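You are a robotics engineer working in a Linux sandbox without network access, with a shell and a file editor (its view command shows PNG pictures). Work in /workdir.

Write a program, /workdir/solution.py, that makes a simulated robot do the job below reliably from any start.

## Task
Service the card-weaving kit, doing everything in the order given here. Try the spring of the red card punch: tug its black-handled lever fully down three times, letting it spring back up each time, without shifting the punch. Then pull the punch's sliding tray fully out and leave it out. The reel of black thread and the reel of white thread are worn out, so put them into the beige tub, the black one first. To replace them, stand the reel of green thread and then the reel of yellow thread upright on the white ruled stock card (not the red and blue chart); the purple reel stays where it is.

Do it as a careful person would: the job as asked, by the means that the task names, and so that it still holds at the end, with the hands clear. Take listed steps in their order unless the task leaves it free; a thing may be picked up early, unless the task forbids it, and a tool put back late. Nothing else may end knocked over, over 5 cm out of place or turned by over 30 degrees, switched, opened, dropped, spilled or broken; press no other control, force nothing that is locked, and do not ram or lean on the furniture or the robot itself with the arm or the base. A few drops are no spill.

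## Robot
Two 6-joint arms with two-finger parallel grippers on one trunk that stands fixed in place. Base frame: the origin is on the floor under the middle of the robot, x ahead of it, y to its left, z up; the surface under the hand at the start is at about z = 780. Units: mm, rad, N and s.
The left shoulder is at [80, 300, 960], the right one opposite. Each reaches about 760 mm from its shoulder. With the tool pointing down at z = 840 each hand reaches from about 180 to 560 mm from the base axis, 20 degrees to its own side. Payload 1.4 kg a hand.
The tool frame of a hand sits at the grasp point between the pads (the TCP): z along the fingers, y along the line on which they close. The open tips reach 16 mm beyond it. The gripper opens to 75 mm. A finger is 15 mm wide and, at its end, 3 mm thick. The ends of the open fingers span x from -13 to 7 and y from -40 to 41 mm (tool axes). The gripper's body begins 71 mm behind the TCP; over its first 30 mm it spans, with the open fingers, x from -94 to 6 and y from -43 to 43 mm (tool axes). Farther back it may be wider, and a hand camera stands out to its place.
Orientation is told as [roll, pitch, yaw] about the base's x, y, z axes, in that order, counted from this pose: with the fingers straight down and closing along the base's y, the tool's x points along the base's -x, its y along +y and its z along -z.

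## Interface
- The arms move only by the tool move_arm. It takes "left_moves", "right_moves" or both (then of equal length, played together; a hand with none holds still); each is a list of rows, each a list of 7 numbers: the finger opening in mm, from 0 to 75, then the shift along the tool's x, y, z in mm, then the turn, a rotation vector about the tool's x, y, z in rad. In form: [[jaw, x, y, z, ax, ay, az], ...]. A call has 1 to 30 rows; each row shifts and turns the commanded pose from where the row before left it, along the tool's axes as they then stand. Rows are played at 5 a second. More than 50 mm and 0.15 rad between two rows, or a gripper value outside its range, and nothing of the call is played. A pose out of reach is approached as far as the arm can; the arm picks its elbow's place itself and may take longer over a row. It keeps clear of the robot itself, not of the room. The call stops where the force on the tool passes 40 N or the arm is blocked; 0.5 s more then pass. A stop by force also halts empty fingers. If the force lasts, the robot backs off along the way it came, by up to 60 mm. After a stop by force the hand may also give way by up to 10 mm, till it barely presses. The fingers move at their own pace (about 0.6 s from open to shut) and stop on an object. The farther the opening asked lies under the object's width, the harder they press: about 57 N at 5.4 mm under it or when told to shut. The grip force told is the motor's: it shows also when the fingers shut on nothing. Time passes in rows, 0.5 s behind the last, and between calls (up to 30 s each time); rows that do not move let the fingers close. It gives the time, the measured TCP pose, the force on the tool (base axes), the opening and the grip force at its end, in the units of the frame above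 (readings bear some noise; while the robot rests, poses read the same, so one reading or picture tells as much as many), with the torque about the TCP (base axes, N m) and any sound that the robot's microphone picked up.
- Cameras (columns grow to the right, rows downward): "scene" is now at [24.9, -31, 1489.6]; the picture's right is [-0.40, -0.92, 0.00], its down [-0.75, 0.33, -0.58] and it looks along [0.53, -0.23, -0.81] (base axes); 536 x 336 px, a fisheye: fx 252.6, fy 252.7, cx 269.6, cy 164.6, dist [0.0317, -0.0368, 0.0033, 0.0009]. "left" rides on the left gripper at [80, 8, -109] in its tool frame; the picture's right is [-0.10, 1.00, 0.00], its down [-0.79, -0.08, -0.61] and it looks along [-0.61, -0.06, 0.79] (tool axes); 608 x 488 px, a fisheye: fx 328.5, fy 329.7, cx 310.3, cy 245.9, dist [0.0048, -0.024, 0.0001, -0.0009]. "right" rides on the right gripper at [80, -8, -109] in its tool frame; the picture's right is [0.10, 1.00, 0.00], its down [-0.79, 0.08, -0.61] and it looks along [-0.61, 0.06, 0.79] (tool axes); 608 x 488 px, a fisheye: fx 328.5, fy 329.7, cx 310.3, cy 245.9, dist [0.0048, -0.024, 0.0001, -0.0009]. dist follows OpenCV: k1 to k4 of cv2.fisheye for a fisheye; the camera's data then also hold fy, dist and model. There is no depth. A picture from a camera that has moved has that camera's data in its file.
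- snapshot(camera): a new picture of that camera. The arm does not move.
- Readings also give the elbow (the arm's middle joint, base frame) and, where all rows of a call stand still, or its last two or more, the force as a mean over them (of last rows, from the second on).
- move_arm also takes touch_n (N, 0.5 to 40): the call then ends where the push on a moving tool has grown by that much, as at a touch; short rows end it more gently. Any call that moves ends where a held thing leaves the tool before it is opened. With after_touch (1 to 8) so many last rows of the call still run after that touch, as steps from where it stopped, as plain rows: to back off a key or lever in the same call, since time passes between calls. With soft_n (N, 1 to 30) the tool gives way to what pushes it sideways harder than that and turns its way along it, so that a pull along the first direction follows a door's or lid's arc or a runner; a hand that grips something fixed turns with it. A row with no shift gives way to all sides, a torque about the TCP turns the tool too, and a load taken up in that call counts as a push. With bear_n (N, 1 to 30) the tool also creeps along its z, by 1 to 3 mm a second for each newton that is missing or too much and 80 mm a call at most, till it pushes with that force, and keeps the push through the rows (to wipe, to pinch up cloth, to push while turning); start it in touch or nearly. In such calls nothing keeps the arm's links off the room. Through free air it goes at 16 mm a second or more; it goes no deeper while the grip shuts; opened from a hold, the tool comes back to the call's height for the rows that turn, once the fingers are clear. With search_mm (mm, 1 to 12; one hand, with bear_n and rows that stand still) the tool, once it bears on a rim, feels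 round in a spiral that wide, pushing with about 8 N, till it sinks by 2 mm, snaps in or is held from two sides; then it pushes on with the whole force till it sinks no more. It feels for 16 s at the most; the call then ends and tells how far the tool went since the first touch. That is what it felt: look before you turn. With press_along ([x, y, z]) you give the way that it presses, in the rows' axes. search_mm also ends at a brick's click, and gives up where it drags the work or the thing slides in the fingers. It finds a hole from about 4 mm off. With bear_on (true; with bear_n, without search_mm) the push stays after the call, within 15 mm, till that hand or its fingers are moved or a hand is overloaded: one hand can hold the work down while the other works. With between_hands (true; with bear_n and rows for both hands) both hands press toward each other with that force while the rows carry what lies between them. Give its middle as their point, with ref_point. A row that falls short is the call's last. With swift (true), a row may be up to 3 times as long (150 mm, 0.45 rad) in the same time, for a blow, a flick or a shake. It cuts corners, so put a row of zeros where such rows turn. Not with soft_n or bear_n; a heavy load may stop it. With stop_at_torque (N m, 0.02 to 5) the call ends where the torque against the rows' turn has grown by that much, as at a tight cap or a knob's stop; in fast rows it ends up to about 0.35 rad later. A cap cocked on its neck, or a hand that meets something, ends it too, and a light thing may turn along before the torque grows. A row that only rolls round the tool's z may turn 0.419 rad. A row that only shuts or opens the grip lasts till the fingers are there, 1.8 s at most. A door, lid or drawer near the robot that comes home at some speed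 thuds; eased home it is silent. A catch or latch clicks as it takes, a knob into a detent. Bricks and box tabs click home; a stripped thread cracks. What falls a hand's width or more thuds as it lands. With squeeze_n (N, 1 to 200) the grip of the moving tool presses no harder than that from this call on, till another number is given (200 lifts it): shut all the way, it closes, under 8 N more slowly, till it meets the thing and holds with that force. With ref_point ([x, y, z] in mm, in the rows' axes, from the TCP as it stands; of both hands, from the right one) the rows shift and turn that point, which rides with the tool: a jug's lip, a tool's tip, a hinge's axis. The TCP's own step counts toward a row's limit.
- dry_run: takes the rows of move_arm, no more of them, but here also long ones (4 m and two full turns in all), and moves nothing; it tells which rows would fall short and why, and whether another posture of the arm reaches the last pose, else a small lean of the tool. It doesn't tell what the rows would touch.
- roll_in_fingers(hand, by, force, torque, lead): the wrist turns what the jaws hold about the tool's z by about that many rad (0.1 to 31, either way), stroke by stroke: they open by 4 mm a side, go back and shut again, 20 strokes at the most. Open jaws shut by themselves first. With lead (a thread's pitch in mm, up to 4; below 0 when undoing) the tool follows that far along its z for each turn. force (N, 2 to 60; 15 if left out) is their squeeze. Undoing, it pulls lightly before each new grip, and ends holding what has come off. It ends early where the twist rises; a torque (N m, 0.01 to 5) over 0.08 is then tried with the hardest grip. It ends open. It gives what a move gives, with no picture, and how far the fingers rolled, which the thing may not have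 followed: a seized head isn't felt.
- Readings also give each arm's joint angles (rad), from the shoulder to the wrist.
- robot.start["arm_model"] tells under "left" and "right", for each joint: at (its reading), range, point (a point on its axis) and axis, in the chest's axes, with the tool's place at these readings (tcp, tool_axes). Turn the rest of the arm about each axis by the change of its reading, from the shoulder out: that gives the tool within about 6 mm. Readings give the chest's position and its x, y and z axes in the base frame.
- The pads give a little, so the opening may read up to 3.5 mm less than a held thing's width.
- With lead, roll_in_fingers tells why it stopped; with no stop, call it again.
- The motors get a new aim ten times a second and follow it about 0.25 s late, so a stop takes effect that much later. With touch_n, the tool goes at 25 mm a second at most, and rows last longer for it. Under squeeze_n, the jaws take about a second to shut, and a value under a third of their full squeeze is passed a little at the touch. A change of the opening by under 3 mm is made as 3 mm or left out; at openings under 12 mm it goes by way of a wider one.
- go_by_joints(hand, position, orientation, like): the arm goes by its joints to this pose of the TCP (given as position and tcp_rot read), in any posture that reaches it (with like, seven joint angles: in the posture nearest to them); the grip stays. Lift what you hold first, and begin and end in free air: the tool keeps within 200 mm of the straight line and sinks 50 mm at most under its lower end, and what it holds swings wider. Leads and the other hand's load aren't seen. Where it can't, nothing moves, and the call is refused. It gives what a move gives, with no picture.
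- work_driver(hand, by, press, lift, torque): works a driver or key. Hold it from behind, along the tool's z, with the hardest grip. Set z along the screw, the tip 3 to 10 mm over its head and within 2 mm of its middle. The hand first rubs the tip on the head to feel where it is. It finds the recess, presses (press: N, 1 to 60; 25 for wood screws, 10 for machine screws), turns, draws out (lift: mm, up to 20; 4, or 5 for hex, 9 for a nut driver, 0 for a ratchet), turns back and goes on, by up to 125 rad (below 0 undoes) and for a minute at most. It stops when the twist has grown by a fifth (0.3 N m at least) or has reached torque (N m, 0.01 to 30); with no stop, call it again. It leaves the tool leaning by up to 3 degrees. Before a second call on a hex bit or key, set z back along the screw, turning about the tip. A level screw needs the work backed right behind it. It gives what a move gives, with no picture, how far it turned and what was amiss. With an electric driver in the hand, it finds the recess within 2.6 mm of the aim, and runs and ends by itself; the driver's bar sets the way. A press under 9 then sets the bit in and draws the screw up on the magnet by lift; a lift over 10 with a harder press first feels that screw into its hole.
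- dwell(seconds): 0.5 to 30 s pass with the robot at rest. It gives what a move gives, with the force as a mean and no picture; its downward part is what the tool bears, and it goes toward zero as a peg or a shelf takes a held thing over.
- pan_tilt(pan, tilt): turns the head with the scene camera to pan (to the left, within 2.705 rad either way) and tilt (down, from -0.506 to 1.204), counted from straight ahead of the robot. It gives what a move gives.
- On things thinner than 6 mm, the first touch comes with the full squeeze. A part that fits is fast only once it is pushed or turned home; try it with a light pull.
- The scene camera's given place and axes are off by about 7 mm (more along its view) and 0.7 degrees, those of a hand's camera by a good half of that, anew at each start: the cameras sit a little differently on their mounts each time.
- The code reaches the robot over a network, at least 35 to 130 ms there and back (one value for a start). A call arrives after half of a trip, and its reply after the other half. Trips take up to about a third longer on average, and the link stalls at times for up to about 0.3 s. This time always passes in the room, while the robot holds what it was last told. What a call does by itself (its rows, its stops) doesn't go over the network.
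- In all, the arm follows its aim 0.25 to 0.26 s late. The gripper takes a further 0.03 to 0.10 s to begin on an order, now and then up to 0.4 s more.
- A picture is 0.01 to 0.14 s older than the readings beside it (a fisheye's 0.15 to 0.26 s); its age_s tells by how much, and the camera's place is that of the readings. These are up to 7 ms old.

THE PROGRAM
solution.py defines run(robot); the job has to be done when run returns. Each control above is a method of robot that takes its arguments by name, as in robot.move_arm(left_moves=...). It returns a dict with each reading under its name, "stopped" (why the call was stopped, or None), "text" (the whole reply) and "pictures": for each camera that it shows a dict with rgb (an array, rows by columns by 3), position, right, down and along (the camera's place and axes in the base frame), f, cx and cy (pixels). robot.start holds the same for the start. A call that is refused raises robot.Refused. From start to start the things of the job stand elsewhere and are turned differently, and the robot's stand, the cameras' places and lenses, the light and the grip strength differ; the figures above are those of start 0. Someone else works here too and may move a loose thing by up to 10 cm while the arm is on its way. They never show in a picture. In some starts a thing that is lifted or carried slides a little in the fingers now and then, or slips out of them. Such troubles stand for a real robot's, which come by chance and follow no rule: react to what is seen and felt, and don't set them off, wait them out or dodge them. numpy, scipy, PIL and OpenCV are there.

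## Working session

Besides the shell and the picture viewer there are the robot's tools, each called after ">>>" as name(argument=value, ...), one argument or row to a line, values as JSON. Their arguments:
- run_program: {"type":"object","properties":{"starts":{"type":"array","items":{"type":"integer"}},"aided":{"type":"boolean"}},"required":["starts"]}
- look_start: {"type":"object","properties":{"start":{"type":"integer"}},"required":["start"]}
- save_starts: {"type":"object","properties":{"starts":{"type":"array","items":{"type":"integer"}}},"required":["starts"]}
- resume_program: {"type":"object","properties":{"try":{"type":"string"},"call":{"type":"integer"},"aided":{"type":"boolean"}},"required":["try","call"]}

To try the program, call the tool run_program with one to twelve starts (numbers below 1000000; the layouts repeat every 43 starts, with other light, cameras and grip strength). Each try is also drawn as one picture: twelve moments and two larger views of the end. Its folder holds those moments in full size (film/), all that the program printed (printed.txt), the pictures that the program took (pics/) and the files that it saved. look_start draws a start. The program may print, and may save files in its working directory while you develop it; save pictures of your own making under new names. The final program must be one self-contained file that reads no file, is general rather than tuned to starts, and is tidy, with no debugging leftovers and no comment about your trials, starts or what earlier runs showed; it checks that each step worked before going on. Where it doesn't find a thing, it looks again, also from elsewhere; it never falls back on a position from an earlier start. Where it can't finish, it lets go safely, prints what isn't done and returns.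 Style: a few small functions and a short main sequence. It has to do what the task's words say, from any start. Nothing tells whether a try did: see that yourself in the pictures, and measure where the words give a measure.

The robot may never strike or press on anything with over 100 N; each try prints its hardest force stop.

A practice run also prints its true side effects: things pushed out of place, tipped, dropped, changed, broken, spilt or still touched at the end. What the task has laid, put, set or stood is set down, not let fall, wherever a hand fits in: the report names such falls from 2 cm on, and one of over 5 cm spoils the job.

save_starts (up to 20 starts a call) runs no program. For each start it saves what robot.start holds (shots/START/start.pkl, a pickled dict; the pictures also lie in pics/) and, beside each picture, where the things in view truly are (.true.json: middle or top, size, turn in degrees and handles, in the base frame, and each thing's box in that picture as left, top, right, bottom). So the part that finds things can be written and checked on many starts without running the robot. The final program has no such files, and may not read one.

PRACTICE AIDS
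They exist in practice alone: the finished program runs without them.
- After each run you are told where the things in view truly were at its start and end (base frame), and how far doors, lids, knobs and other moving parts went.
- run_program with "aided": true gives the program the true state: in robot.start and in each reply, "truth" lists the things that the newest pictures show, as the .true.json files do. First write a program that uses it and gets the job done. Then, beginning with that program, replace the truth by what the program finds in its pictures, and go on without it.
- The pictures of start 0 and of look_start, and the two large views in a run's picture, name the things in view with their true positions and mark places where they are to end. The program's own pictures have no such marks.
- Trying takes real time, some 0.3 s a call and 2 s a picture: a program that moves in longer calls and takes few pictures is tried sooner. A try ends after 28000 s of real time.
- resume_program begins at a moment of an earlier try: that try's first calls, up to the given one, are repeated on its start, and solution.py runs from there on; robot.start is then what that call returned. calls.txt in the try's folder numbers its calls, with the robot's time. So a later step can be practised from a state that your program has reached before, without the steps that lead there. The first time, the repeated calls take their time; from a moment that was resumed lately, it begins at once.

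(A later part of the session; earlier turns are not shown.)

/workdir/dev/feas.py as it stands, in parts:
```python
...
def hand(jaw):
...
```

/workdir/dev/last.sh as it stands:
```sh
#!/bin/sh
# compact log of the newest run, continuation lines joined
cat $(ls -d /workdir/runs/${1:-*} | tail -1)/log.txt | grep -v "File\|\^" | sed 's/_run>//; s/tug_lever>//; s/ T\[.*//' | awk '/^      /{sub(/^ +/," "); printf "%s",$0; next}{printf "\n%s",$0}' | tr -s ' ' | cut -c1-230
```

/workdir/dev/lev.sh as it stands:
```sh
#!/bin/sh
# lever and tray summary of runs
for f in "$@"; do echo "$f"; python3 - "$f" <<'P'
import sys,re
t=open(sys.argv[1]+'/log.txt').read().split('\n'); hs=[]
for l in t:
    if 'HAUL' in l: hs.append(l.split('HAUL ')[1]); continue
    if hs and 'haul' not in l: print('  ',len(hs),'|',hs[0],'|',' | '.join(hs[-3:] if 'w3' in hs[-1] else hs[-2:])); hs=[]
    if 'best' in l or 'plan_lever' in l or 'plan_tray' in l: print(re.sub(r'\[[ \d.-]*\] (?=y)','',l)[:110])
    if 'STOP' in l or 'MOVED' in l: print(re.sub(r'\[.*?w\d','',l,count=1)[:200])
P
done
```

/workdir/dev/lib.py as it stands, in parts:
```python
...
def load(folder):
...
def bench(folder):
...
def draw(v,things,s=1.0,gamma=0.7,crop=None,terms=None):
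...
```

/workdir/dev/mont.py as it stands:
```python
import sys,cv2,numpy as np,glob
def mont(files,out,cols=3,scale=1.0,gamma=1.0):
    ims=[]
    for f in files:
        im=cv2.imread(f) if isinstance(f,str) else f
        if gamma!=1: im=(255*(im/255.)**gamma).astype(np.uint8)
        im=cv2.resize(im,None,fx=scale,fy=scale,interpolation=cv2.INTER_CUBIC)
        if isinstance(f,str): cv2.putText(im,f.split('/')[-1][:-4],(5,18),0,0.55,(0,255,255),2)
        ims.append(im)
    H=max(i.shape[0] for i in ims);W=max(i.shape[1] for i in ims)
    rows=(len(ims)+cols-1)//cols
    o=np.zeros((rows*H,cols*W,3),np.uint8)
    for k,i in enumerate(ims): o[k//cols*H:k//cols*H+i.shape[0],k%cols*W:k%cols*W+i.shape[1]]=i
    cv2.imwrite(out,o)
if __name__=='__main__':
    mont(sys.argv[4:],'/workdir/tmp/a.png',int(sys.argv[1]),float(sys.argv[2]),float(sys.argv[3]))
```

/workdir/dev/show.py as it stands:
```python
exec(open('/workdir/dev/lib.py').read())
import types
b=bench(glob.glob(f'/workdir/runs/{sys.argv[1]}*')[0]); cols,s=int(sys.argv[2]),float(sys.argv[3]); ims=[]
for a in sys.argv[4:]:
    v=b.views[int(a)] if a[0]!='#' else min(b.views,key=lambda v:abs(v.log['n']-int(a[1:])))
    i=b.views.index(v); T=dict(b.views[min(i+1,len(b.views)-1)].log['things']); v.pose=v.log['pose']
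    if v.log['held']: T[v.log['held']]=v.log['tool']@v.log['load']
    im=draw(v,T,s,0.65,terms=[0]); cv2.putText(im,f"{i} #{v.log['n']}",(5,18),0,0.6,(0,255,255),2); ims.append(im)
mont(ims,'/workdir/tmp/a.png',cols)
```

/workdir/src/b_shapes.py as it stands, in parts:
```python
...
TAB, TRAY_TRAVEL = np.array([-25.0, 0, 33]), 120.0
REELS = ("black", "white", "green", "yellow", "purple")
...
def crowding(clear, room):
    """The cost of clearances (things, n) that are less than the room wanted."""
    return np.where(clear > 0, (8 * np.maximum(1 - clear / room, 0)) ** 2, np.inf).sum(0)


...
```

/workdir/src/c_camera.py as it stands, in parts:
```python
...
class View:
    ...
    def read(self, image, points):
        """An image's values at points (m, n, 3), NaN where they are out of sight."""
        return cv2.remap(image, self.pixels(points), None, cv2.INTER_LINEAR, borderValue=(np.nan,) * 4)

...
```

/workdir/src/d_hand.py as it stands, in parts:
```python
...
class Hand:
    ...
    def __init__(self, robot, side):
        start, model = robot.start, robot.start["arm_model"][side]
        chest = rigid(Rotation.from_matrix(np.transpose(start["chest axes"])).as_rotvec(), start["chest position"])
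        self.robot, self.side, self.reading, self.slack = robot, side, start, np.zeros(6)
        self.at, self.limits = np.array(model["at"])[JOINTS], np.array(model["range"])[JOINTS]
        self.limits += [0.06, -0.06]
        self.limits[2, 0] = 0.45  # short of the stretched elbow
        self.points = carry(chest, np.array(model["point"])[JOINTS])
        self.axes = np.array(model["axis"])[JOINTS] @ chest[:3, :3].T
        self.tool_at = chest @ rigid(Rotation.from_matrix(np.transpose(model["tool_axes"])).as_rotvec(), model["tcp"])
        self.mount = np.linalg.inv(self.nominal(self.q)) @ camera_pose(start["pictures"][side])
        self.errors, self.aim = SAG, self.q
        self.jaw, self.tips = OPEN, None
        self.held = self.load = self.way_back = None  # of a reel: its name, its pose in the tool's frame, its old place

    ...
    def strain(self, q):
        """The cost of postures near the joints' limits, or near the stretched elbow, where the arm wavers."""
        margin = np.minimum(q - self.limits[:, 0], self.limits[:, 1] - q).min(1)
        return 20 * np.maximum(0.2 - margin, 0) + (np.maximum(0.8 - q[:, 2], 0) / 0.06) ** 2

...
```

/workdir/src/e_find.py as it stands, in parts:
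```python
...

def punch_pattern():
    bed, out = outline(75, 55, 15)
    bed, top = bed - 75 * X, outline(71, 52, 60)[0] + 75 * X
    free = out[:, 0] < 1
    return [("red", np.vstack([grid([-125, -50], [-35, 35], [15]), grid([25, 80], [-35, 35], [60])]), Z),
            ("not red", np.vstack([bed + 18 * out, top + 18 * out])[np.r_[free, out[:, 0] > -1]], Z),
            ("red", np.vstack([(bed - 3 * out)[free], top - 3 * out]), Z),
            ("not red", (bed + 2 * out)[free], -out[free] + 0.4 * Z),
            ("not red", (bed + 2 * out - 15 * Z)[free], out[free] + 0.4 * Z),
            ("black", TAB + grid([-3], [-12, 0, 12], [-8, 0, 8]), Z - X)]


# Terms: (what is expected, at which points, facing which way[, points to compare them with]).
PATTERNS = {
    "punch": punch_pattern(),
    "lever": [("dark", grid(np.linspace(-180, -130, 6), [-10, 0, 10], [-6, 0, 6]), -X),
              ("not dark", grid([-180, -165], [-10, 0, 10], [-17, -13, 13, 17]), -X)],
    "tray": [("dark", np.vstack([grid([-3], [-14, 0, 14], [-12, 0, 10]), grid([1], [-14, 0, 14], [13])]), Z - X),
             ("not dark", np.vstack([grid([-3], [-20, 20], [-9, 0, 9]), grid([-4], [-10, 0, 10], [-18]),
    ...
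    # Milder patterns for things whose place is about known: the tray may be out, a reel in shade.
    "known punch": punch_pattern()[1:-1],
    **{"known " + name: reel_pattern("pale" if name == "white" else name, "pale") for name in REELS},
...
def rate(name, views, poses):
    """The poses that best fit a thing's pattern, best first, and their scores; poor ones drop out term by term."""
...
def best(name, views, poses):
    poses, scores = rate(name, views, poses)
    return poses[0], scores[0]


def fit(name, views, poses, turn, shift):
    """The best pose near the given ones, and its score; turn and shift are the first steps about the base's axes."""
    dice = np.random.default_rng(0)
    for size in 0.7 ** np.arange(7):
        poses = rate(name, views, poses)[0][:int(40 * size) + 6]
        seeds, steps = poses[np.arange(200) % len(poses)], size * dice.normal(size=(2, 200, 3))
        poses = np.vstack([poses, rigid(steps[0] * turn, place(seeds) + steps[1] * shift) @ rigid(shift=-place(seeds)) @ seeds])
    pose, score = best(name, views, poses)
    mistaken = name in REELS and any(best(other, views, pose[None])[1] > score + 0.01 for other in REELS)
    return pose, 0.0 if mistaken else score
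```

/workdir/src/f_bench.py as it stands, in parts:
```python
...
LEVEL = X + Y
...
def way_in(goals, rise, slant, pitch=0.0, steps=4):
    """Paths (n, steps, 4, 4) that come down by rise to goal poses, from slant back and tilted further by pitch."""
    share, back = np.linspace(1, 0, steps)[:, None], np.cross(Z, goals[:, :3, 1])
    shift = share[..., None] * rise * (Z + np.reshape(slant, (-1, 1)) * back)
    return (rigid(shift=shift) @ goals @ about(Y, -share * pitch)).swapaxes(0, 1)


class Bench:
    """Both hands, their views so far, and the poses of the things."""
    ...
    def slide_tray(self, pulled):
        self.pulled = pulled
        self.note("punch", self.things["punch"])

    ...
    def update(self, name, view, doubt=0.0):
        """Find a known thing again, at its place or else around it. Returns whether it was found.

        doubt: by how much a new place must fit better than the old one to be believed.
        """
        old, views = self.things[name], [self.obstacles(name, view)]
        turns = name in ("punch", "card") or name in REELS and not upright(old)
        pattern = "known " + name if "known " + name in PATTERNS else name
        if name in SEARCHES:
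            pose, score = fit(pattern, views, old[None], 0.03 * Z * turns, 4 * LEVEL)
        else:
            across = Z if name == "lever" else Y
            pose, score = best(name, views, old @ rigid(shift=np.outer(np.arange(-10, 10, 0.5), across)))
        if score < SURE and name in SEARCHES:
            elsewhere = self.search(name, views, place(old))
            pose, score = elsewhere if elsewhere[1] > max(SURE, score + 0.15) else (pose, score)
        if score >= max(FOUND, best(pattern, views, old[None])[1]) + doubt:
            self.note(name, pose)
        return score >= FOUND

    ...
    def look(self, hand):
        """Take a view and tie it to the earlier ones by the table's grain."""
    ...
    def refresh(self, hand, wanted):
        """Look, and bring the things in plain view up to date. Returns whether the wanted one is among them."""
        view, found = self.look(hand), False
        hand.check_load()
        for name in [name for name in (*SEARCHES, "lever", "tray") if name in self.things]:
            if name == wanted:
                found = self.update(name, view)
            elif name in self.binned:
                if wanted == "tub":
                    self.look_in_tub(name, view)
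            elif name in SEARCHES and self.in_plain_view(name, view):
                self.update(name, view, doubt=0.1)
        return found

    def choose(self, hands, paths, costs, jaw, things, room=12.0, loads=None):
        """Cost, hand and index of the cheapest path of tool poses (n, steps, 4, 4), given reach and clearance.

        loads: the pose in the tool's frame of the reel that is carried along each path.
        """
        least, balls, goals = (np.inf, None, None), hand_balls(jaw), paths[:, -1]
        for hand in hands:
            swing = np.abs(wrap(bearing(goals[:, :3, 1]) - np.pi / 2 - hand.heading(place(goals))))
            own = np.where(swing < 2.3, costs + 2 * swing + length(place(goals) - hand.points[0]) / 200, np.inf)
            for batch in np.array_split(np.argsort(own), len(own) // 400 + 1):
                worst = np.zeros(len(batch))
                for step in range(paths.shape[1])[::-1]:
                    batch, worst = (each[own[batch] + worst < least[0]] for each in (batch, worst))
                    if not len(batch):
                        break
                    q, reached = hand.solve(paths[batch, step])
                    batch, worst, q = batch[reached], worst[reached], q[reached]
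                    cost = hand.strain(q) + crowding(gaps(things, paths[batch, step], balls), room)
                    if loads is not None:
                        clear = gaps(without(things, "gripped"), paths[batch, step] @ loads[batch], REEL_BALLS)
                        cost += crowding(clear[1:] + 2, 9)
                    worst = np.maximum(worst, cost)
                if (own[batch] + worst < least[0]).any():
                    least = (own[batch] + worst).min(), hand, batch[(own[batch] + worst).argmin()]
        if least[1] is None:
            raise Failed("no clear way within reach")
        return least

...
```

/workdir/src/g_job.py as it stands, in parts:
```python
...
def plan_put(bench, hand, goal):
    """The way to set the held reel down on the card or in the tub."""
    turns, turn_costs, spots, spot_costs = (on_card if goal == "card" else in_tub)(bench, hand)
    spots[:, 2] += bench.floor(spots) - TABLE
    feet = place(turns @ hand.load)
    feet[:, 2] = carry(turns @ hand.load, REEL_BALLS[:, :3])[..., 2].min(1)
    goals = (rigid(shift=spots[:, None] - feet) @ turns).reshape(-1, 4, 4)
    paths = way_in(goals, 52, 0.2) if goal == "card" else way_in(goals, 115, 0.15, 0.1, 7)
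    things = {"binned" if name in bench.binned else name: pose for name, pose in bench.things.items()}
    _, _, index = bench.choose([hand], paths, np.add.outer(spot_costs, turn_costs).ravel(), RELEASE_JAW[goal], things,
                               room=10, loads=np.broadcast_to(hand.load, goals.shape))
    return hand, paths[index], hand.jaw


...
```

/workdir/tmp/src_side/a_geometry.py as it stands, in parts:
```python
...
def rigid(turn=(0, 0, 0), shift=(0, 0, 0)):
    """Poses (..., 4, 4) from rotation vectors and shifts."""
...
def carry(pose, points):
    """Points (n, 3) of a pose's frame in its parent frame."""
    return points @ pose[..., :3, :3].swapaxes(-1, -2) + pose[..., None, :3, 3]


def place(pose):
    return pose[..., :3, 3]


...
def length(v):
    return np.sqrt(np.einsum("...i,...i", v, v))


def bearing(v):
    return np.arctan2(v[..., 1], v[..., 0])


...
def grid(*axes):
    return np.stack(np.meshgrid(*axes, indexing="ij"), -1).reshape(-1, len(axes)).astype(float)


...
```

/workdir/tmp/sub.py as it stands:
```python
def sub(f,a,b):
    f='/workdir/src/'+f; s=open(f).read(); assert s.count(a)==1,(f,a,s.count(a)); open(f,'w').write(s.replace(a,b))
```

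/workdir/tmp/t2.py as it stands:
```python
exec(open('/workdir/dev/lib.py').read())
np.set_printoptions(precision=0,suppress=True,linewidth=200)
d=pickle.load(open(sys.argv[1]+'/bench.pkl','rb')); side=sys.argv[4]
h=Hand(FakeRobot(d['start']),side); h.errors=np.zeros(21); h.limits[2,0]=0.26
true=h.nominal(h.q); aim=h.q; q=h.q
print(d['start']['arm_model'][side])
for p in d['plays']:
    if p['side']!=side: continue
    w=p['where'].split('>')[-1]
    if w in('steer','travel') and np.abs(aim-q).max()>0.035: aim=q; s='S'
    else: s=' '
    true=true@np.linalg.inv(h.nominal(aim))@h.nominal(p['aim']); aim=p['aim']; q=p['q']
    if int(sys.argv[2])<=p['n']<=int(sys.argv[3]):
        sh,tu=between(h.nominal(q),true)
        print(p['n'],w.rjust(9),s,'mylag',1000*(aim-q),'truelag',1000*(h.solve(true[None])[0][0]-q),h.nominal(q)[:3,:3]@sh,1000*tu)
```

```bash
cd /workdir; dev/lev.sh runs/041_* | cut -c1-260; grep -h "fit known punch\|fit punch" runs/041_start20/log.txt | cut -c1-110
```

```text
runs/041_start12
   plan_lever [] left y-68 t5 l50 .. y-70 t5 l50 .. y-69 t5 l79 0.5s
   best lever 0.85 [-0.  0. -1.]
   13 | f2.5 lack5.5 lag8 est1.0 [1.6, 0.0] w17.8 | f9.3 lack3.2 lag41 est31.9 [29.4, 0.0] w19.8 | f10.6 lack4.1 lag46 est31.8 [29.4, 0.0] w22.2
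   plan_lever [] left y-68 t5 l50 .. y-70 t5 l50 .. y-69 t5 l79 0.5s
   best lever 0.81 [-0.  0.  2.]
   13 | f2.5 lack6.5 lag8 est1.3 [1.2, 0.0] w17.8 | f9.5 lack2.3 lag42 est32.3 [29.3, 0.0] w18.7 | f10.7 lack4.2 lag48 est32.6 [29.4, 0.0] w20.9
   plan_lever [] left y-68 t5 l50 .. y-70 t5 l50 .. y-69 t5 l79 0.5s
   best lever 0.81 [-0.  0. -1.]
   13 | f2.5 lack6.2 lag10 est1.1 [1.5, 0.0] w17.8 | f10.9 lack2.1 lag47 est31.9 [29.3, 0.0] w18.7 | f11.0 lack4.2 lag48 est32.3 [29.4, 0.0] w20.9
   plan_lever [] left y-68 t5 l50 .. y-70 t5 l50 .. y-69 t5 l79 0.5s
   best lever 0.82 [-0.  0.  0.]
   best tray 0.66 [-2.  1.  0.]
   plan_tray [] left y23 t49 l0 .. y22 t49 l0 .. y27 t45 l0 2.8s
   best tray 0.72 [-0. -4.  0.]
   11 | f2.5 lack0.1 lag12 est53.9 [-0.0, 20.0] w35.9 | f7.7 lack1.0 lag44 est49.1 [-0.0, 120.0] w35.9 | f8.0 lack1.2 lag46 est49.1 [-0.0, 120.0] w35.9 | f0.0 lack0.3 lag1 est49.1 [-0.0, 120.0] w35.9
   best tray 0.84 [3. 1. 0.]
runs/041_start20
   plan_lever [] left y108 t0 l-64 .. y106 t0 l-64 .. y106 t0 l-79 0.3s
   best lever 0.87 [-0.   0.   2.5]
   10 | f2.5 lack3.4 lag12 est9.5 [7.9, 0.0] w17.9 | f9.0 lack2.0 lag56 est31.7 [29.3, 0.0] w18.5 | f10.2 lack3.2 lag63 est32.1 [29.4, 0.0] w20.7
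   plan_lever [] left y107 t0 l-64 .. y106 t0 l-64 .. y106 t0 l-79 0.3s
   best lever 0.83 [-0.  0.  0.]
   9 | f2.5 lack2.6 lag11 est9.9 [8.3, 0.0] w18.2 | f6.8 lack-0.5 lag44 est31.5 [29.2, 0.0] w18.2 | f7.0 lack3.2 lag49 est32.2 [29.4, 0.0] w19.9
   plan_lever [] left y107 t0 l-64 .. y106 t0 l-64 .. y106 t0 l-79 0.3s
   best lever 0.86 [ 0.  0. -1.]
   9 | f2.5 lack1.7 lag10 est9.6 [8.6, 0.0] w18.2 | f5.4 lack0.6 lag38 est31.3 [29.3, 0.0] w18.5 | f6.7 lack3.1 lag46 est31.8 [29.4, 0.0] w20.2
   plan_lever [] left y108 t0 l-64 .. y106 t0 l-64 .. y106 t0 l-79 0.3s
   best lever 0.87 [-0.   0.   0.5]
   best tray 0.70 [-4.  0.  0.]
   plan_tray [] left y18 t55 l0 .. y17 t55 l0 .. y20 t45 l0 1.7s
   best tray 0.76 [ 0.  -2.5  0. ]
#174 287s pull_tray>draw_out>haul l n4 7.9 g0.1 STOP stopped in row 4 (left hand): the held thing left the tool; the commanded pose is now the measured one
   6 | f2.5 lack3.9 lag10 est54.1 [-0.0, 6.2] w35.6 | f7.0 lack-0.7 lag29 est50.7 [-0.0, 72.0] w35.6 | f7.0 lack-1.5 lag30 est49.6 [-0.0, 94.6] w35.3 | f7.0 lack-1.4 lag30 est48.9 [-0.0, 114.1] w35.3
   best tray 0.88 [6. 0. 0.]
   plan_tray [] left y19 t40 l0 .. y18 t40 l0 .. y18 t40 l0 1.0s
   best tray 0.96 [ 0.  -1.5  0. ]
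   8 | f2.5 lack0.5 lag17 est49.0 [-0.0, 120.0] w35.8 | f6.5 lack1.2 lag42 est49.2 [-0.0, 120.0] w35.8 | f8.0 lack1.0 lag45 est49.3 [-0.0, 120.0] w35.8 | f0.0 lack0.7 lag3 est49.1 [-0.0, 120.0] w35.8
   best tray 0.87 [5. 1. 0.]
#224 373s move_reel>pick>approach>steer r n6 5.9 g0.0 STOP stopped in row 3 (right hand): the force on the tool passed its limit at 40 N (the readings are from after the stop); the commanded pose is n
   fit punch v2 n270320 [734.2 120.8 780. ] yaw-3 up1.00 s0.75 0.6s
   fit punch v16 n11560 [732.2 112.9 780. ] yaw-0 up1.00 s0.94 moved [-2.  -7.8  0. ] 1.2s
   fit known punch v1 n1 [720.4 113.7 780. ] yaw1 up1.00 s0.82 0.0s
   fit known punch v1 n1 [734.8 113.9 780. ] yaw1 up1.00 s0.84 0.1s
   fit known punch v1 n1 [721.7 113.7 780. ] yaw1 up1.00 s0.82 0.0s
   fit known punch v1 n1 [719.9 112.6 780. ] yaw1 up1.00 s0.82 0.1s
   fit known punch v1 n1 [728.3 112.6 780. ] yaw0 up1.00 s0.86 0.0s
   fit known punch v1 n1 [742.5 114.4 780. ] yaw-0 up1.00 s0.55 0.0s
   fit punch v1 n11560 [742.4 114.4 780. ] yaw0 up1.00 s0.55 moved [14.1  1.8  0. ] 0.1s
   fit known punch v1 n1 [721.9 111.3 780. ] yaw-1 up1.00 s0.83 0.0s
   fit known punch v1 n1 [721.7 113.  780. ] yaw-0 up1.00 s0.91 0.0s
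   fit known punch v1 n1 [721.5 112.  780. ] yaw-0 up1.00 s0.82 0.0s
   fit known punch v1 n1 [733.1  95.9 780. ] yaw7 up1.00 s0.71 0.0s
   fit known punch v1 n1 [731.2  93.3 780. ] yaw4 up1.00 s0.71 0.0s
   fit known punch v1 n1 [725.4  94.7 780. ] yaw10 up1.00 s0.72 0.0s
   fit known punch v1 n1 [729.2  73.7 780. ] yaw7 up1.00 s0.67 0.0s
   fit known punch v1 n1 [739.6  73.1 780. ] yaw12 up1.00 s0.60 0.0s
   fit punch v1 n11360 [721.9 107.2 780. ] yaw-3 up1.00 s0.76 moved [-7.3 33.5  0. ] 0.1s
   fit known punch v1 n1 [728.  113.2 780. ] yaw-0 up1.00 s0.83 0.0s
   fit known punch v1 n1 [727.6 112.9 780. ] yaw1 up1.00 s0.80 0.1s
   fit known punch v1 n1 [721.7 111.4 780. ] yaw1 up1.00 s0.78 0.0s
   fit known punch v1 n1 [723.8 111.5 780. ] yaw1 up1.00 s0.80 0.1s
```

```bash
cd /workdir; dev/last.sh 041_start20 | sed -n '/^#21[0-9]/,/^#232/p' | cut -c1-190 | grep -v "^ view" | head -50; python3 tmp/t2.py runs/041_start20 212 228 right | tail -n +2 | cut -c1-75; grep -n "picture.*tray" runs/041_start20/log.txt runs/041_start12/log.txt | cut -c1-120
```

```text
#211 picture 28 right move_reel>arrived>inspect>refresh>look>view
 fit tub v1 n1 [ 712.7 -412.9 780. ] yaw0 up1.00 s0.68 moved [-1.1 -1.7 0. ] 0.1s
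 fit known white v1 n1 [ 689.5 -135.3 805.5] yaw0 up1.00 s0.55 0.1s
 fit white v1 n4111 [ 689.1 -135.7 805.5] yaw0 up1.00 s0.58 moved [-1.4 -0.5 0. ] 0.2s
 fit known purple v1 n1 [ 580.4 -419.4 801.5] yaw0 up1.00 s0.82 0.0s
#212 349s move_reel>arrived>inspect>view_point>travel r n9 [ 596.4 -144.4 932.4] y3 t34 l0 F[2.7 0.7 0.7] w75.0 g0.2
#214 picture 29 right move_reel>arrived>inspect>refresh>look>view
 fit card v1 n1 [540. -88.7 780. ] yaw35 up1.00 s0.86 moved [0.7 2.1 0. ] 0.0s
 fit dish v1 n1 [ 692.8 -116.9 780. ] yaw0 up1.00 s0.75 moved [3.1 2.3 0. ] 0.1s
 fit known black v1 n1 [ 690.7 -101.8 805.5] yaw0 up1.00 s0.76 0.1s
 fit known white v1 n1 [ 690.8 -134.7 805.5] yaw0 up1.00 s0.69 0.0s
 fit known green v1 n1 [510.1 -0.3 801.5] yaw0 up1.00 s0.82 0.1s
 plan_pick ['black', 'tub'] right [ 688.3 -110. 873.9] y63 t55 l-16 .. [ 688.3 -110. 821.9] y63 t55 l-16 .. [ 688.3 -110. 821.9] y63 t55 l-16 2.7s
#215 356s move_reel>pick>approach>travel r n12 [ 685.2 -113.4 868.4] y63 t55 l-15 F[-2. 0.8 -0.8] w75.0 g0.0
#216 359s move_reel>pick>approach>grip r n5 [ 685.4 -109.7 865.9] y63 t55 l-15 F[ 5.2 0.6 -0.8] w45.9 g0.1
#217 360s move_reel>pick>approach>steer r n5 [ 689.6 -110.2 882.1] y63 t55 l-17 F[-1.6 0.1 -0.1] w45.9 g0.1
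#218 362s move_reel>pick>approach>steer r n5 [ 687.8 -110.5 870.2] y63 t55 l-16 F[ 5.8 1.5 -0.8] w45.9 g0.0
#220 picture 30 right move_reel>pick>approach>refresh>look>view
 fit known punch v1 n1 [733.1 95.9 780. ] yaw7 up1.00 s0.71 0.0s
 fit card v1 n1 [542. -88.5 780. ] yaw36 up1.00 s0.85 moved [2.6 2.3 0. ] 0.0s
 fit known black v1 n1 [696.2 -97.9 805.5] yaw0 up1.00 s0.55 0.1s
 fit black v1 n4112 [696.1 -97.9 805.5] yaw0 up1.00 s0.55 moved [5.4 3.9 0. ] 0.1s
 fit known white v1 n1 [ 682.6 -122.3 805.5] yaw0 up1.00 s0.76 0.0s
 fit known green v1 n1 [510.2 1.2 801.5] yaw0 up1.00 s0.35 0.0s
 fit green v1 n4225 [508.8 3.5 801.5] yaw0 up1.00 s0.35 moved [-1.8 4.8 0. ] 0.0s
 plan_pick ['black', 'tub'] right [ 691.9 -105.2 874. ] y43 t55 l0 .. [ 691.9 -105.2 822. ] y43 t55 l0 .. [ 691.9 -105.2 822. ] y43 t55 l0 2.7s
#221 369s move_reel>pick>approach>travel r n6 [ 693.5 -107.2 886.5] y43 t56 l-1 F[-11.3 -2.7 -0.5] w45.9 g0.1
#222 370s move_reel>pick>approach>grip r n5 [ 696.3 -109.9 892.4] y43 t57 l-1 F[-10.9 -2. 0.5] w45.9 g0.1
#223 372s move_reel>pick>approach>steer r n6 [ 686.4 -107.4 861.9] y43 t54 l2 F[-24.1 -5. -2. ] w45.9 g0.1
#224 373s move_reel>pick>approach>steer r n6 [ 678.7 -109.4 842.5] y42 t52 l4 F[14.8 2.5 -1.7] w45.9 g0.0 STOP stopped in row 3 (right hand): the force on the tool passed its limit at 40 N (
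#226 377s recover>grip r n5 [ 679.7 -109.2 843.9] y42 t52 l3 F[ 3. 1.1 -1.4] w61.9 g0.1
#227 378s recover>withdraw>steer r n5 [ 675.4 -110.9 854. ] y42 t52 l4 F[ 8.6 0.7 -0.4] w61.9 g0.1
#228 380s recover>withdraw>steer r n5 [ 682.7 -112.6 884. ] y43 t53 l2 F[-12.7 -0.7 -0.6] w61.9 g0.2
#229 382s recover>withdraw>steer r n6 [ 672.3 -117.7 863.2] y43 t51 l4 F[-9.7 -1.1 -1.3] w61.9 g0.1
#230 383s recover>withdraw>steer r n6 [ 673. -119.5 879.2] y43 t52 l4 F[-4.3 0.1 -1. ] w61.9 g0.1
#231 385s recover>withdraw>steer r n6 [ 673.2 -120.7 899.1] y43 t52 l3 F[-5.4 -0.3 -1.4] w61.9 g0.1
#232 388s move_reel>arrived>inspect>view_point>travel r n13 [ 595. -392.4 962.9] y1 t30 l0 F[10. -1.7 3.1] w61.9 g0.2
212    travel   mylag [ 11. -15.   7.  -9.   1.  -6.] truelag [ 11. -15.   
215    travel   mylag [  1.  18. -50.  19.  -5. -11.] truelag [  1.  18. -5
216      grip   mylag [  1.   6. -38.  20.   0.  -3.] truelag [  1.   6. -3
217     steer S mylag [ 3. 14. -2.  3.  0. -3.] truelag [  5.  22. -45.  25
218     steer   mylag [  4.  20. -27.  21.   1.  -5.] truelag [  5.  28. -7
221    travel   mylag [  8.  27. -15.   8.   9.   4.] truelag [  9.  44. -7
222      grip   mylag [  8.  34. -13.  14.   9.   4.] truelag [  9.  51. -7
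223     steer   mylag [  9.  29. -36.   5.   8.   0.] truelag [  10.   51. 
226      grip   mylag [ -2.  16. -31.  26.   0.   0.] truelag [ -1.  29. -8
227     steer   mylag [ -4.  36. -69.  40.  -1.  -4.] truelag [  -3.   48. 
228     steer S mylag [ -2.   6.  52. -16.  -2.  -2.] truelag [ -5.  69. -9
runs/041_start20/log.txt:201:#147 picture 23 left pull_tray>tray_is_out>inspect>refresh>look>view
runs/041_start20/log.txt:212:#152 picture 24 left pull_tray>approach>refresh>look>view
runs/041_start20/log.txt:255:#184 picture 25 left pull_tray>tray_is_out>inspect>refresh>look>view
runs/041_start20/log.txt:265:#189 picture 26 left pull_tray>approach>refresh>look>view
runs/041_start20/log.txt:302:#207 picture 27 left pull_tray>tray_is_out>inspect>refresh>look>view
runs/041_start12/log.txt:213:#144 picture 23 left pull_tray>tray_is_out>inspect>refresh>look>view
runs/041_start12/log.txt:225:#149 picture 24 left pull_tray>approach>refresh>look>view
runs/041_start12/log.txt:264:#171 picture 25 left pull_tray>tray_is_out>inspect>refresh>look>view
```

```bash
cd /workdir; cat > tmp/q.py <<'E'
import pickle,sys,numpy as np
np.set_printoptions(precision=0,suppress=True,linewidth=200)
d=pickle.load(open(sys.argv[1]+'/bench.pkl','rb'))
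for p in d['plays']:
    if int(sys.argv[2])<=p['n']<=int(sys.argv[3]): print(p['n'],p['where'][-22:].rjust(22),p['side'][0],'q',1000*p['q'],'lag',1000*(p['aim']-p['q']),p['F'])
E
python3 tmp/q.py runs/041_start20 212 262; python3 dev/show.py 041_start20 3 0.7 '#147' '#152' '#184' '#189' '#214' '#220'
```

```text
212 pect>view_point>travel r q [ 297.  726. 1077.  670. 1569.  -63.] lag [ 11. -15.   7.  -9.   1.  -6.] [3. 1. 1.]
215 l>pick>approach>travel r q [  171.  1206.   579.   635.   799. -1107.] lag [  1.  18. -50.  19.  -5. -11.] [-2.  1. -1.]
216 eel>pick>approach>grip r q [  171.  1218.   567.   634.   794. -1115.] lag [  1.   6. -38.  20.   0.  -3.] [ 5.  1. -1.]
217 el>pick>approach>steer r q [  169.  1210.   531.   651.   794. -1115.] lag [ 3. 14. -2.  3.  0. -3.] [-2.  0. -0.]
218 el>pick>approach>steer r q [  169.  1218.   555.   635.   794. -1115.] lag [  4.  20. -27.  21.   1.  -5.] [ 6.  2. -1.]
221 l>pick>approach>travel r q [ 183. 1236.  468.  592.  918. -621.] lag [  8.  27. -15.   8.   9.   4.] [-11.  -3.  -0.]
222 eel>pick>approach>grip r q [ 183. 1229.  466.  586.  918. -621.] lag [  8.  34. -13.  14.   9.   4.] [-11.  -2.   0.]
223 el>pick>approach>steer r q [ 192. 1267.  475.  609.  929. -614.] lag [  9.  29. -36.   5.   8.   0.] [-24.  -5.  -2.]
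226           recover>grip r q [ 192. 1272.  518.  602.  932. -614.] lag [ -2.  16. -31.  26.   0.   0.] [ 3.  1. -1.]
227 recover>withdraw>steer r q [ 190. 1229.  562.  607.  930. -614.] lag [ -4.  36. -69.  40.  -1.  -4.] [ 9.  1. -0.]
228 recover>withdraw>steer r q [ 183. 1223.  473.  660.  929. -620.] lag [ -2.   6.  52. -16.  -2.  -2.] [-13.  -1.  -1.]
229 recover>withdraw>steer r q [ 175. 1227.  520.  677.  925. -632.] lag [  2. -16.  -1.  -8.  -1.   6.] [-10.  -1.  -1.]
230 recover>withdraw>steer r q [ 171. 1211.  494.  707.  922. -632.] lag [  2. -29.  12. -16.  -1.   7.] [-4.  0. -1.]
231 recover>withdraw>steer r q [ 169. 1192.  459.  745.  922. -634.] lag [ -0. -35.  40. -30.  -3.   7.] [-5. -0. -1.]
232 pect>view_point>travel r q [-169.  716.  958.  864. 1587.  -37.] lag [ 7. -7. -5. 21. 15. 12.] [10. -2.  3.]
235 pect>view_point>travel r q [ 298.  586. 1145.  742. 1567.  -63.] lag [ 13.  -5. -11.   1.   5.  -2.] [4. 1. 2.]
238 l>pick>approach>travel r q [  251.  1134.   621.   632.  1127. -1159.] lag [  4.  21. -19.  13.  -5.  -4.] [-14.  -2.  -1.]
239 eel>pick>approach>grip r q [  251.  1141.   611.   641.  1122. -1162.] lag [ 4. 14. -9.  4. -0. -1.] [3. 1. 0.]
240 el>pick>approach>steer r q [  251.  1150.   621.   641.  1121. -1166.] lag [  6.  19. -28.   9.   1.   2.] [-4. -1. -1.]
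243 reel>pick>follow>steer r q [  253.  1164.   684.   569.  1121. -1164.] lag [  8.  -2. -20.   6.   1.   5.] [1. 1. 0.]
244 reel>pick>follow>steer r q [  255.  1157.   688.   564.  1121. -1162.] lag [  9. -15. -17.   8.   2.   5.] [ 1.  0. -2.]
245 reel>pick>follow>steer r q [  257.  1138.   696.   564.  1121. -1161.] lag [ 10.  -9. -21.  10.   3.   5.] [ 1.  1. -2.]
246 reel>pick>follow>steer r q [  258.  1140.   744.   501.  1121. -1159.] lag [ 11.   4. -24.  16.   4.   2.] [ 4.  0. -1.]
247 reel>pick>follow>steer r q [  262.  1145.   728.   515.  1122. -1159.] lag [  9.  13. -11.   8.   4.  -0.] [-0.  0.  2.]
248 reel>pick>follow>steer r q [  260.  1148.   747.   504.  1122. -1159.] lag [  8.  18. -16.  10.   4.  -2.] [-9. -2.  0.]
249 reel>pick>follow>steer r q [  260.  1175.   756.   463.  1122. -1159.] lag [ 5. 13.  6.  0.  4. -5.] [-0.  0.  2.]
250 reel>pick>follow>steer r q [  257.  1178.   789.   443.  1122. -1161.] lag [ 6.  5. -5. 10.  4. -5.] [ 2.  1. -0.]
251 reel>pick>follow>steer r q [  257.  1175.   768.   461.  1122. -1161.] lag [ 4. -1.  6.  3.  4. -5.] [2. 1. 1.]
252    move_reel>pick>grip r q [  255.  1173.   768.   454.  1119. -1164.] lag [ 6.  1.  6. 10.  7. -2.] [8. 2. 1.]
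253   move_reel>pick>steer r q [  255.  1168.   763.   489.  1121. -1164.] lag [  5. -13. -16.  27.   8.   1.] [-1. -0. -2.]
254   move_reel>pick>steer r q [  255.  1148.   674.   592.  1121. -1164.] lag [  4. -18.   1.   2.   9.   3.] [ 7.  2. -1.]
255   move_reel>pick>steer r q [  253.  1127.   611.   639.  1122. -1162.] lag [ 5. -2. 14. -3.  9.  3.] [-6. -0.  0.]
258 el>put>approach>travel r q [-155.  918.  834.  354. 1682. -138.] lag [  5. -14.   3.  -0.  11.   3.] [-6.  1. -2.]
259 eel>put>approach>steer r q [-154.  916.  831.  361. 1691. -138.] lag [  7. -26.  10.  -7.  13.   5.] [-2.  0. -2.]
260 eel>put>approach>steer r q [-152.  904.  833.  358. 1693. -134.] lag [  8. -26.  14. -11.  14.   4.] [ 8. -2.  1.]
```

View /workdir/tmp/a.png

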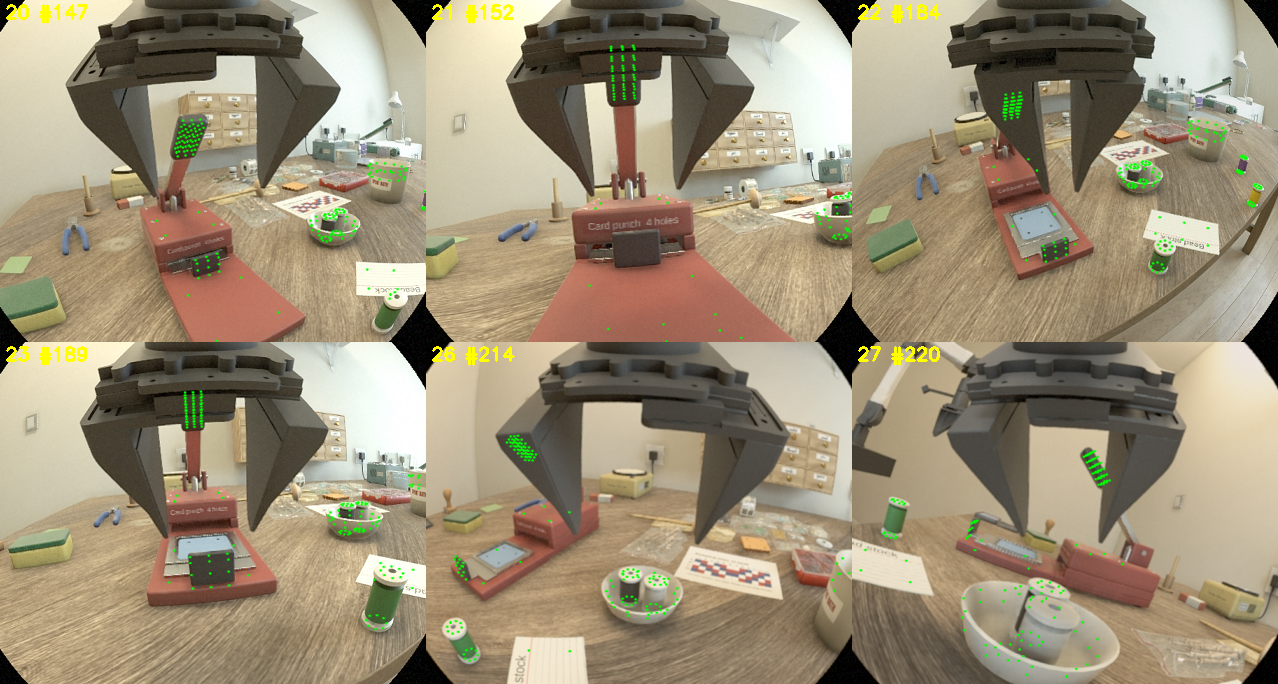

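```bash
cd /workdir; cat > tmp/t.py <<'E'
exec(open('/workdir/dev/lib.py').read())
b=bench('runs/041_start20'); v=b.views[27]; v.pose=v.log['pose']; T0=v.log['things']; T1=b.views[28].log['things']
print(place(v.pose)); ims=[]
for T in (T0,T1):
    print({k:place(T[k]).round(1) for k in ('black','white','dish','punch')})
    ims.append(draw(v,{k:T[k] for k in ('black','white')},2.5,0.8,crop=(place(T0['dish'])+25*Z,130),terms=[0,2]))
mont(ims,'tmp/a.png',2)
E
python3 tmp/t.py
```

```text
[ 669.53 -244.26  871.56]
{'black': array([ 690.7, -101.8,  805.5]), 'white': array([ 690.6, -135.2,  805.5]), 'dish': array([ 689.7, -119.2,  780. ]), 'punch': array([721.5, 112. , 780. ])}
{'black': array([696.2, -97.9, 805.5]), 'white': array([ 682.6, -122.3,  805.5]), 'dish': array([ 689.7, -119.2,  780. ]), 'punch': array([733.1,  95.9, 780. ])}
```

View /workdir/tmp/a.png

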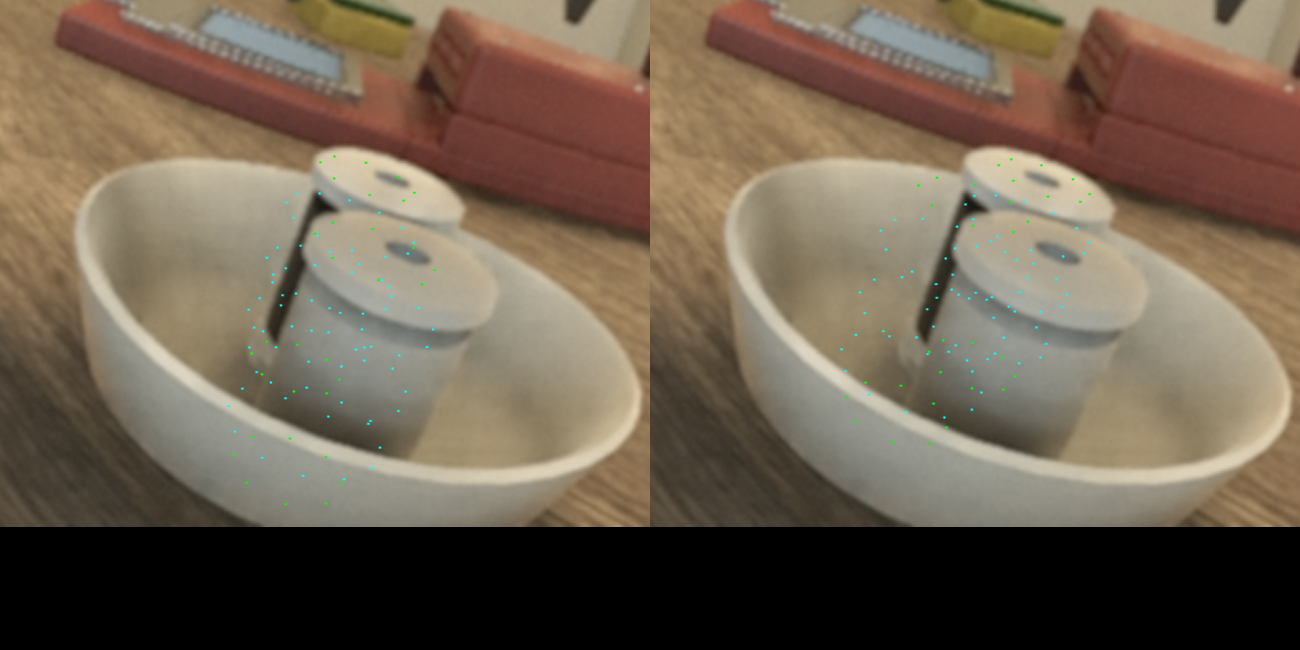

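```bash
cd /workdir; cat > tmp/e.py <<'E'
import sys; sys.path.insert(0,'tmp')
from sub import sub
sub('d_hand.py','self.limits[2, 0] = 0.45','self.limits[2, 0] = 0.56')
sub('f_bench.py','''                worst = np.zeros(len(batch))
                for step in range(paths.shape[1])[::-1]:
                    batch, worst = (each[own[batch] + worst < least[0]] for each in (batch, worst))
''','''                worst = np.zeros((len(batch), 2))
                for step in range(paths.shape[1])[::-1]:
                    batch, worst = (each[own[batch] + worst.sum(1) < least[0]] for each in (batch, worst))
''')
sub('f_bench.py','''                    cost = hand.strain(q) + crowding(''','''                    cost = crowding(''')
sub('f_bench.py','''                    worst = np.maximum(worst, cost)
                if (own[batch] + worst < least[0]).any():
                    least = (own[batch] + worst).min(), hand, batch[(own[batch] + worst).argmin()]
''','''                    worst = np.maximum(worst, np.c_[cost, hand.strain(q)])
                total = own[batch] + worst.sum(1)
                if (total < least[0]).any():
                    least = total.min(), hand, batch[total.argmin()]
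''')
sub('f_bench.py','''    """Paths (n, steps, 4, 4) that come down by rise to goal poses, from slant back and tilted further by pitch."""
    share, back = np.linspace(1, 0, steps)[:, None], np.cross(Z, goals[:, :3, 1])
    shift = share[..., None] * rise * (Z + np.reshape(slant, (-1, 1)) * back)
''','''    """Paths (n, steps, 4, 4) that come down by rise to goal poses, from slant back and tilted further by pitch.

    They begin a little nearer to the robot, since the arm reaches less far higher up.
    """
    share, back, away = np.linspace(1, 0, steps)[:, None], np.cross(Z, goals[:, :3, 1]), place(goals) * LEVEL
    shift = share[..., None] * rise * (Z + np.reshape(slant, (-1, 1)) * back - 0.1 * away / length(away)[:, None])
''')
sub('g_job.py','way_in(goals, 52, 0.2) if goal == "card" else way_in(goals, 115, 0.15, 0.1, 7)','way_in(goals, 52, 0.1) if goal == "card" else way_in(goals, 115, 0.05, 0.1, 7)')
sub('e_find.py','''def fit(name, views, poses, turn, shift):
    """The best pose near the given ones, and its score; turn and shift are the first steps about the base's axes."""
    dice = np.random.default_rng(0)
    for size in 0.7 ** np.arange(7):
        poses = rate(name, views, poses)[0][:int(40 * size) + 6]
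        seeds, steps = poses[np.arange(200) % len(poses)], size * dice.normal(size=(2, 200, 3))
        poses = np.vstack([poses, rigid(steps[0] * turn, place(seeds) + steps[1] * shift) @ rigid(shift=-place(seeds)) @ seeds])
    pose, score = best(name, views, poses)
    mistaken = name in REELS and any(best(other, views, pose[None])[1] > score + 0.01 for other in REELS)
    return pose, 0.0 if mistaken else score
''','''def fit(name, views, poses, turn, shift, loyalty=0.0):
    """The best pose near the given ones, and its score.

    turn and shift are the first steps about the base's axes; loyalty is the score that it costs to leave
    the first pose by a mm, which holds a fit still where the views tell little.
    """
    dice, points, first = np.random.default_rng(0), PATTERNS[name][0][1], poses[0]
    for size in 0.7 ** np.arange(8):
        poses, scores = rate(name, views, poses)
        drift = length(carry(poses - first, points)).mean(1) if loyalty else 0
        order = np.argsort(loyalty * drift - scores)[:int(40 * size) + 6]
        pose, score = poses[order[0]], scores[order[0]]
        seeds, steps = poses[order[np.arange(200) % len(order)]], size * dice.normal(size=(2, 200, 3))
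        tries = rigid(steps[0] * turn, place(seeds) + steps[1] * shift) @ rigid(shift=-place(seeds)) @ seeds
        poses = np.vstack([poses[order], tries])
    mistaken = name in REELS and any(best(other, views, pose[None])[1] > score + 0.01 for other in REELS)
    return pose, 0.0 if mistaken else score
''')
sub('f_bench.py','''        pattern = "known " + name if "known " + name in PATTERNS else name
''','''        pattern = "known " + name if "known " + name in PATTERNS and not doubt else name
''')
sub('f_bench.py','0.03 * Z * turns, 4 * LEVEL)','0.03 * Z * turns, 4 * LEVEL, loyalty=0.004)')
sub('f_bench.py','''        view, found = self.look(hand), False
''','''        view, found, before = self.look(hand), False, dict(self.things)
''')
sub('f_bench.py','''                self.update(name, view, doubt=0.1)
        return found
''','''                self.update(name, view, doubt=0.1)
        shift = place(self.things[wanted] - before[wanted])
        for name, old in before.items():  # a small shift is the hand's own error, which holds for the neighbours too
            if self.things[name] is old and length(shift) < 8 and length(place(old - before[wanted])) < 70:
                self.things[name] = rigid(shift=shift) @ old
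        return found
''')
sub('e_find.py','''def punch_pattern():
''','''def punch_pattern(tray_in):
''')
s=open('/workdir/src/e_find.py').read()
a=s.index('    return [("red", np.vstack([grid([-125'); b=s.index('# Terms:')
s=s[:a]+'''    edges = [("not red", np.vstack([bed + 18 * out, top + 18 * out])[np.r_[free, out[:, 0] > -1]], Z),
             ("red", np.vstack([(bed - 3 * out)[free], top - 3 * out]), Z),
             ("not red", (bed + 2 * out)[free], -out[free] + 0.4 * Z),
             ("not red", (bed + 2 * out - 15 * Z)[free], out[free] + 0.4 * Z)]
    if not tray_in:
        return [*edges, ("red", (bed - 13 * Z)[free], out[free] + 0.4 * Z)]
    return [("red", np.vstack([grid([-125, -50], [-35, 35], [15]), grid([25, 80], [-35, 35], [60])]), Z), *edges,
            ("black", TAB + grid([-3], [-12, 0, 12], [-8, 0, 8]), Z - X)]


'''+s[b:]
s=s.replace('"punch": punch_pattern(),','"punch": punch_pattern(tray_in=True),').replace('punch_pattern()[1:-1]','punch_pattern(tray_in=False)')
open('/workdir/src/e_find.py','w').write(s)
E
python3 tmp/e.py
cat > tmp/t.py <<'E'
exec(open('/workdir/dev/lib.py').read())
np.set_printoptions(precision=1,suppress=True)
for f in sys.argv[1:]:
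    b=bench(f); T=b.views[16].log['things']; P=T['punch']; print(f)
    ns=sorted(b.raw['truths']); 
    for i,v in enumerate(b.views[:34]):
        v.pose=v.log['pose'] if i>15 else v.pose
        now=[t['now'] for n in ns if n<=v.log['n'] for t in b.raw['truths'][n] if t['name']=='card punch tray']; now=now[-1] if now else 0
        b.things=dict(T); b.slide_tray(now)
        e=place(v.pose)-place(b.things['tray'])
        if length(e)>330 or not np.isfinite(v.read(v.tones,place(b.things['tray'])[None,None])).all(): continue
        out=f"{i} d{length(e):.0f} el{np.degrees(np.arcsin(e[2]/length(e))):.0f} az{np.degrees(bearing(-e)):.0f} out{now:.0f}"
        for name in ('punch','known punch'):
            p,s=fit(name,[v],P[None],0.03*Z,4*LEVEL,0.004); out+=f" | {s:.2f} {place(np.linalg.inv(P)@p)[:2]} {np.degrees(bearing((np.linalg.inv(P)@p)[:3,0])):.1f}"
        t,s=best('tray',[v],b.things['tray']@rigid(shift=grid(np.arange(-15,16),np.arange(-8,9),[0])))
        print(out,f"| tab {s:.2f} {place(np.linalg.inv(b.things['tray'])@t)[:2]}")
E
python3 tmp/t.py runs/041_start20 runs/041_start12 runs/038_start24
```

```text
runs/041_start20
16 d291 el54 az29 out0 | 0.85 [-0.   0.1] 0.5 | 0.78 [-0.2  1.8] 0.3 | tab 0.78 [-6. -6.]
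17 d291 el53 az29 out0 | 0.86 [-0.9  0.3] 0.7 | 0.78 [0.9 1.6] 0.4 | tab 0.76 [-5. -5.]
18 d294 el54 az29 out0 | 0.85 [0.1 0.5] 0.4 | 0.76 [-3.   2.2] 0.5 | tab 0.75 [-3. -3.]
19 d293 el54 az29 out0 | 0.85 [-0.1 -0. ] 0.7 | 0.77 [-1.4  1.4] 0.2 | tab 0.78 [-5. -6.]
20 d294 el34 az-20 out0 | 0.87 [0. 0.] 0.0 | 0.84 [ 1.  -2.7] 0.1 | tab 0.83 [ 0. -3.]
21 d180 el16 az-2 out0 | 0.55 [0. 0.] 0.0 | 0.55 [0. 0.] 0.0 | tab 0.82 [-5.  1.]
22 d294 el46 az-20 out120 | 0.55 [-10.4   7.6] -1.2 | 0.78 [ 0.2 -0.8] 0.1 | tab 0.90 [-5.  2.]
23 d186 el26 az-5 out120 | 0.61 [-10.9  -0.8] -2.5 | 0.81 [ 1.5 -0.1] -0.0 | tab 0.96 [-4.  0.]
24 d294 el45 az-21 out120 | 0.60 [-11.5   1.5] 1.3 | 0.78 [ 0.3 -2.6] -0.2 | tab 0.89 [-5.  1.]
runs/041_start12
16 d324 el63 az-43 out0 | 0.83 [-0.5  0.8] 0.4 | 0.82 [-0.8 -0.6] 0.9 | tab 0.70 [3. 1.]
17 d321 el62 az-43 out0 | 0.83 [0.1 1.9] 0.3 | 0.84 [-0.2 -1.1] 0.7 | tab 0.71 [4. 0.]
18 d321 el62 az-43 out0 | 0.81 [0.3 3.2] 0.9 | 0.85 [ 0.3 -0.9] 0.8 | tab 0.73 [ 4. -3.]
19 d323 el62 az-43 out0 | 0.83 [-0.7  1. ] 0.2 | 0.84 [-0.5 -1.5] 0.7 | tab 0.72 [ 4. -1.]
20 d296 el43 az-23 out0 | 0.87 [-0.5 -0.1] -0.3 | 0.82 [ 2.3 -1.4] 0.5 | tab 0.74 [ 5. -4.]
21 d188 el20 az-5 out0 | 0.55 [-0.  0.] 0.0 | 0.55 [-0.  0.] 0.0 | tab 0.84 [-3. -2.]
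22 d301 el56 az-33 out120 | 0.54 [-2.3 -8.3] 4.2 | 0.79 [ 1.9 -3. ] 0.5 | tab 0.85 [-2. -3.]
runs/038_start24
16 d282 el56 az28 out0 | 0.85 [ 1.3 -0.3] 0.2 | 0.78 [-0.6  1.7] 0.8 | tab 0.79 [-3. -5.]
17 d281 el56 az29 out0 | 0.85 [2.1 1.7] 0.2 | 0.78 [1.6 3.5] 0.9 | tab 0.77 [ 2. -1.]
18 d280 el56 az29 out0 | 0.86 [-0.3  1.6] 0.8 | 0.79 [-0.5  2.5] 0.8 | tab 0.77 [-3. -6.]
19 d283 el56 az29 out0 | 0.84 [ 0.3 -0.1] 0.5 | 0.79 [-2.7  2.3] 0.7 | tab 0.76 [-3. -5.]
20 d298 el21 az-55 out0 | 0.85 [0.2 2. ] 0.4 | 0.72 [6.7 1.5] 1.2 | tab 0.83 [-1.  1.]
21 d158 el17 az5 out0 | 0.55 [-0.  0.] 0.0 | 0.55 [-0.  0.] 0.0 | tab 0.81 [-5.  0.]
22 d144 el25 az4 out120 | 0.51 [-12.5  -0.3] -0.8 | 0.79 [ 5.1 -0.3] 0.2 | tab 0.92 [-4. -1.]
```

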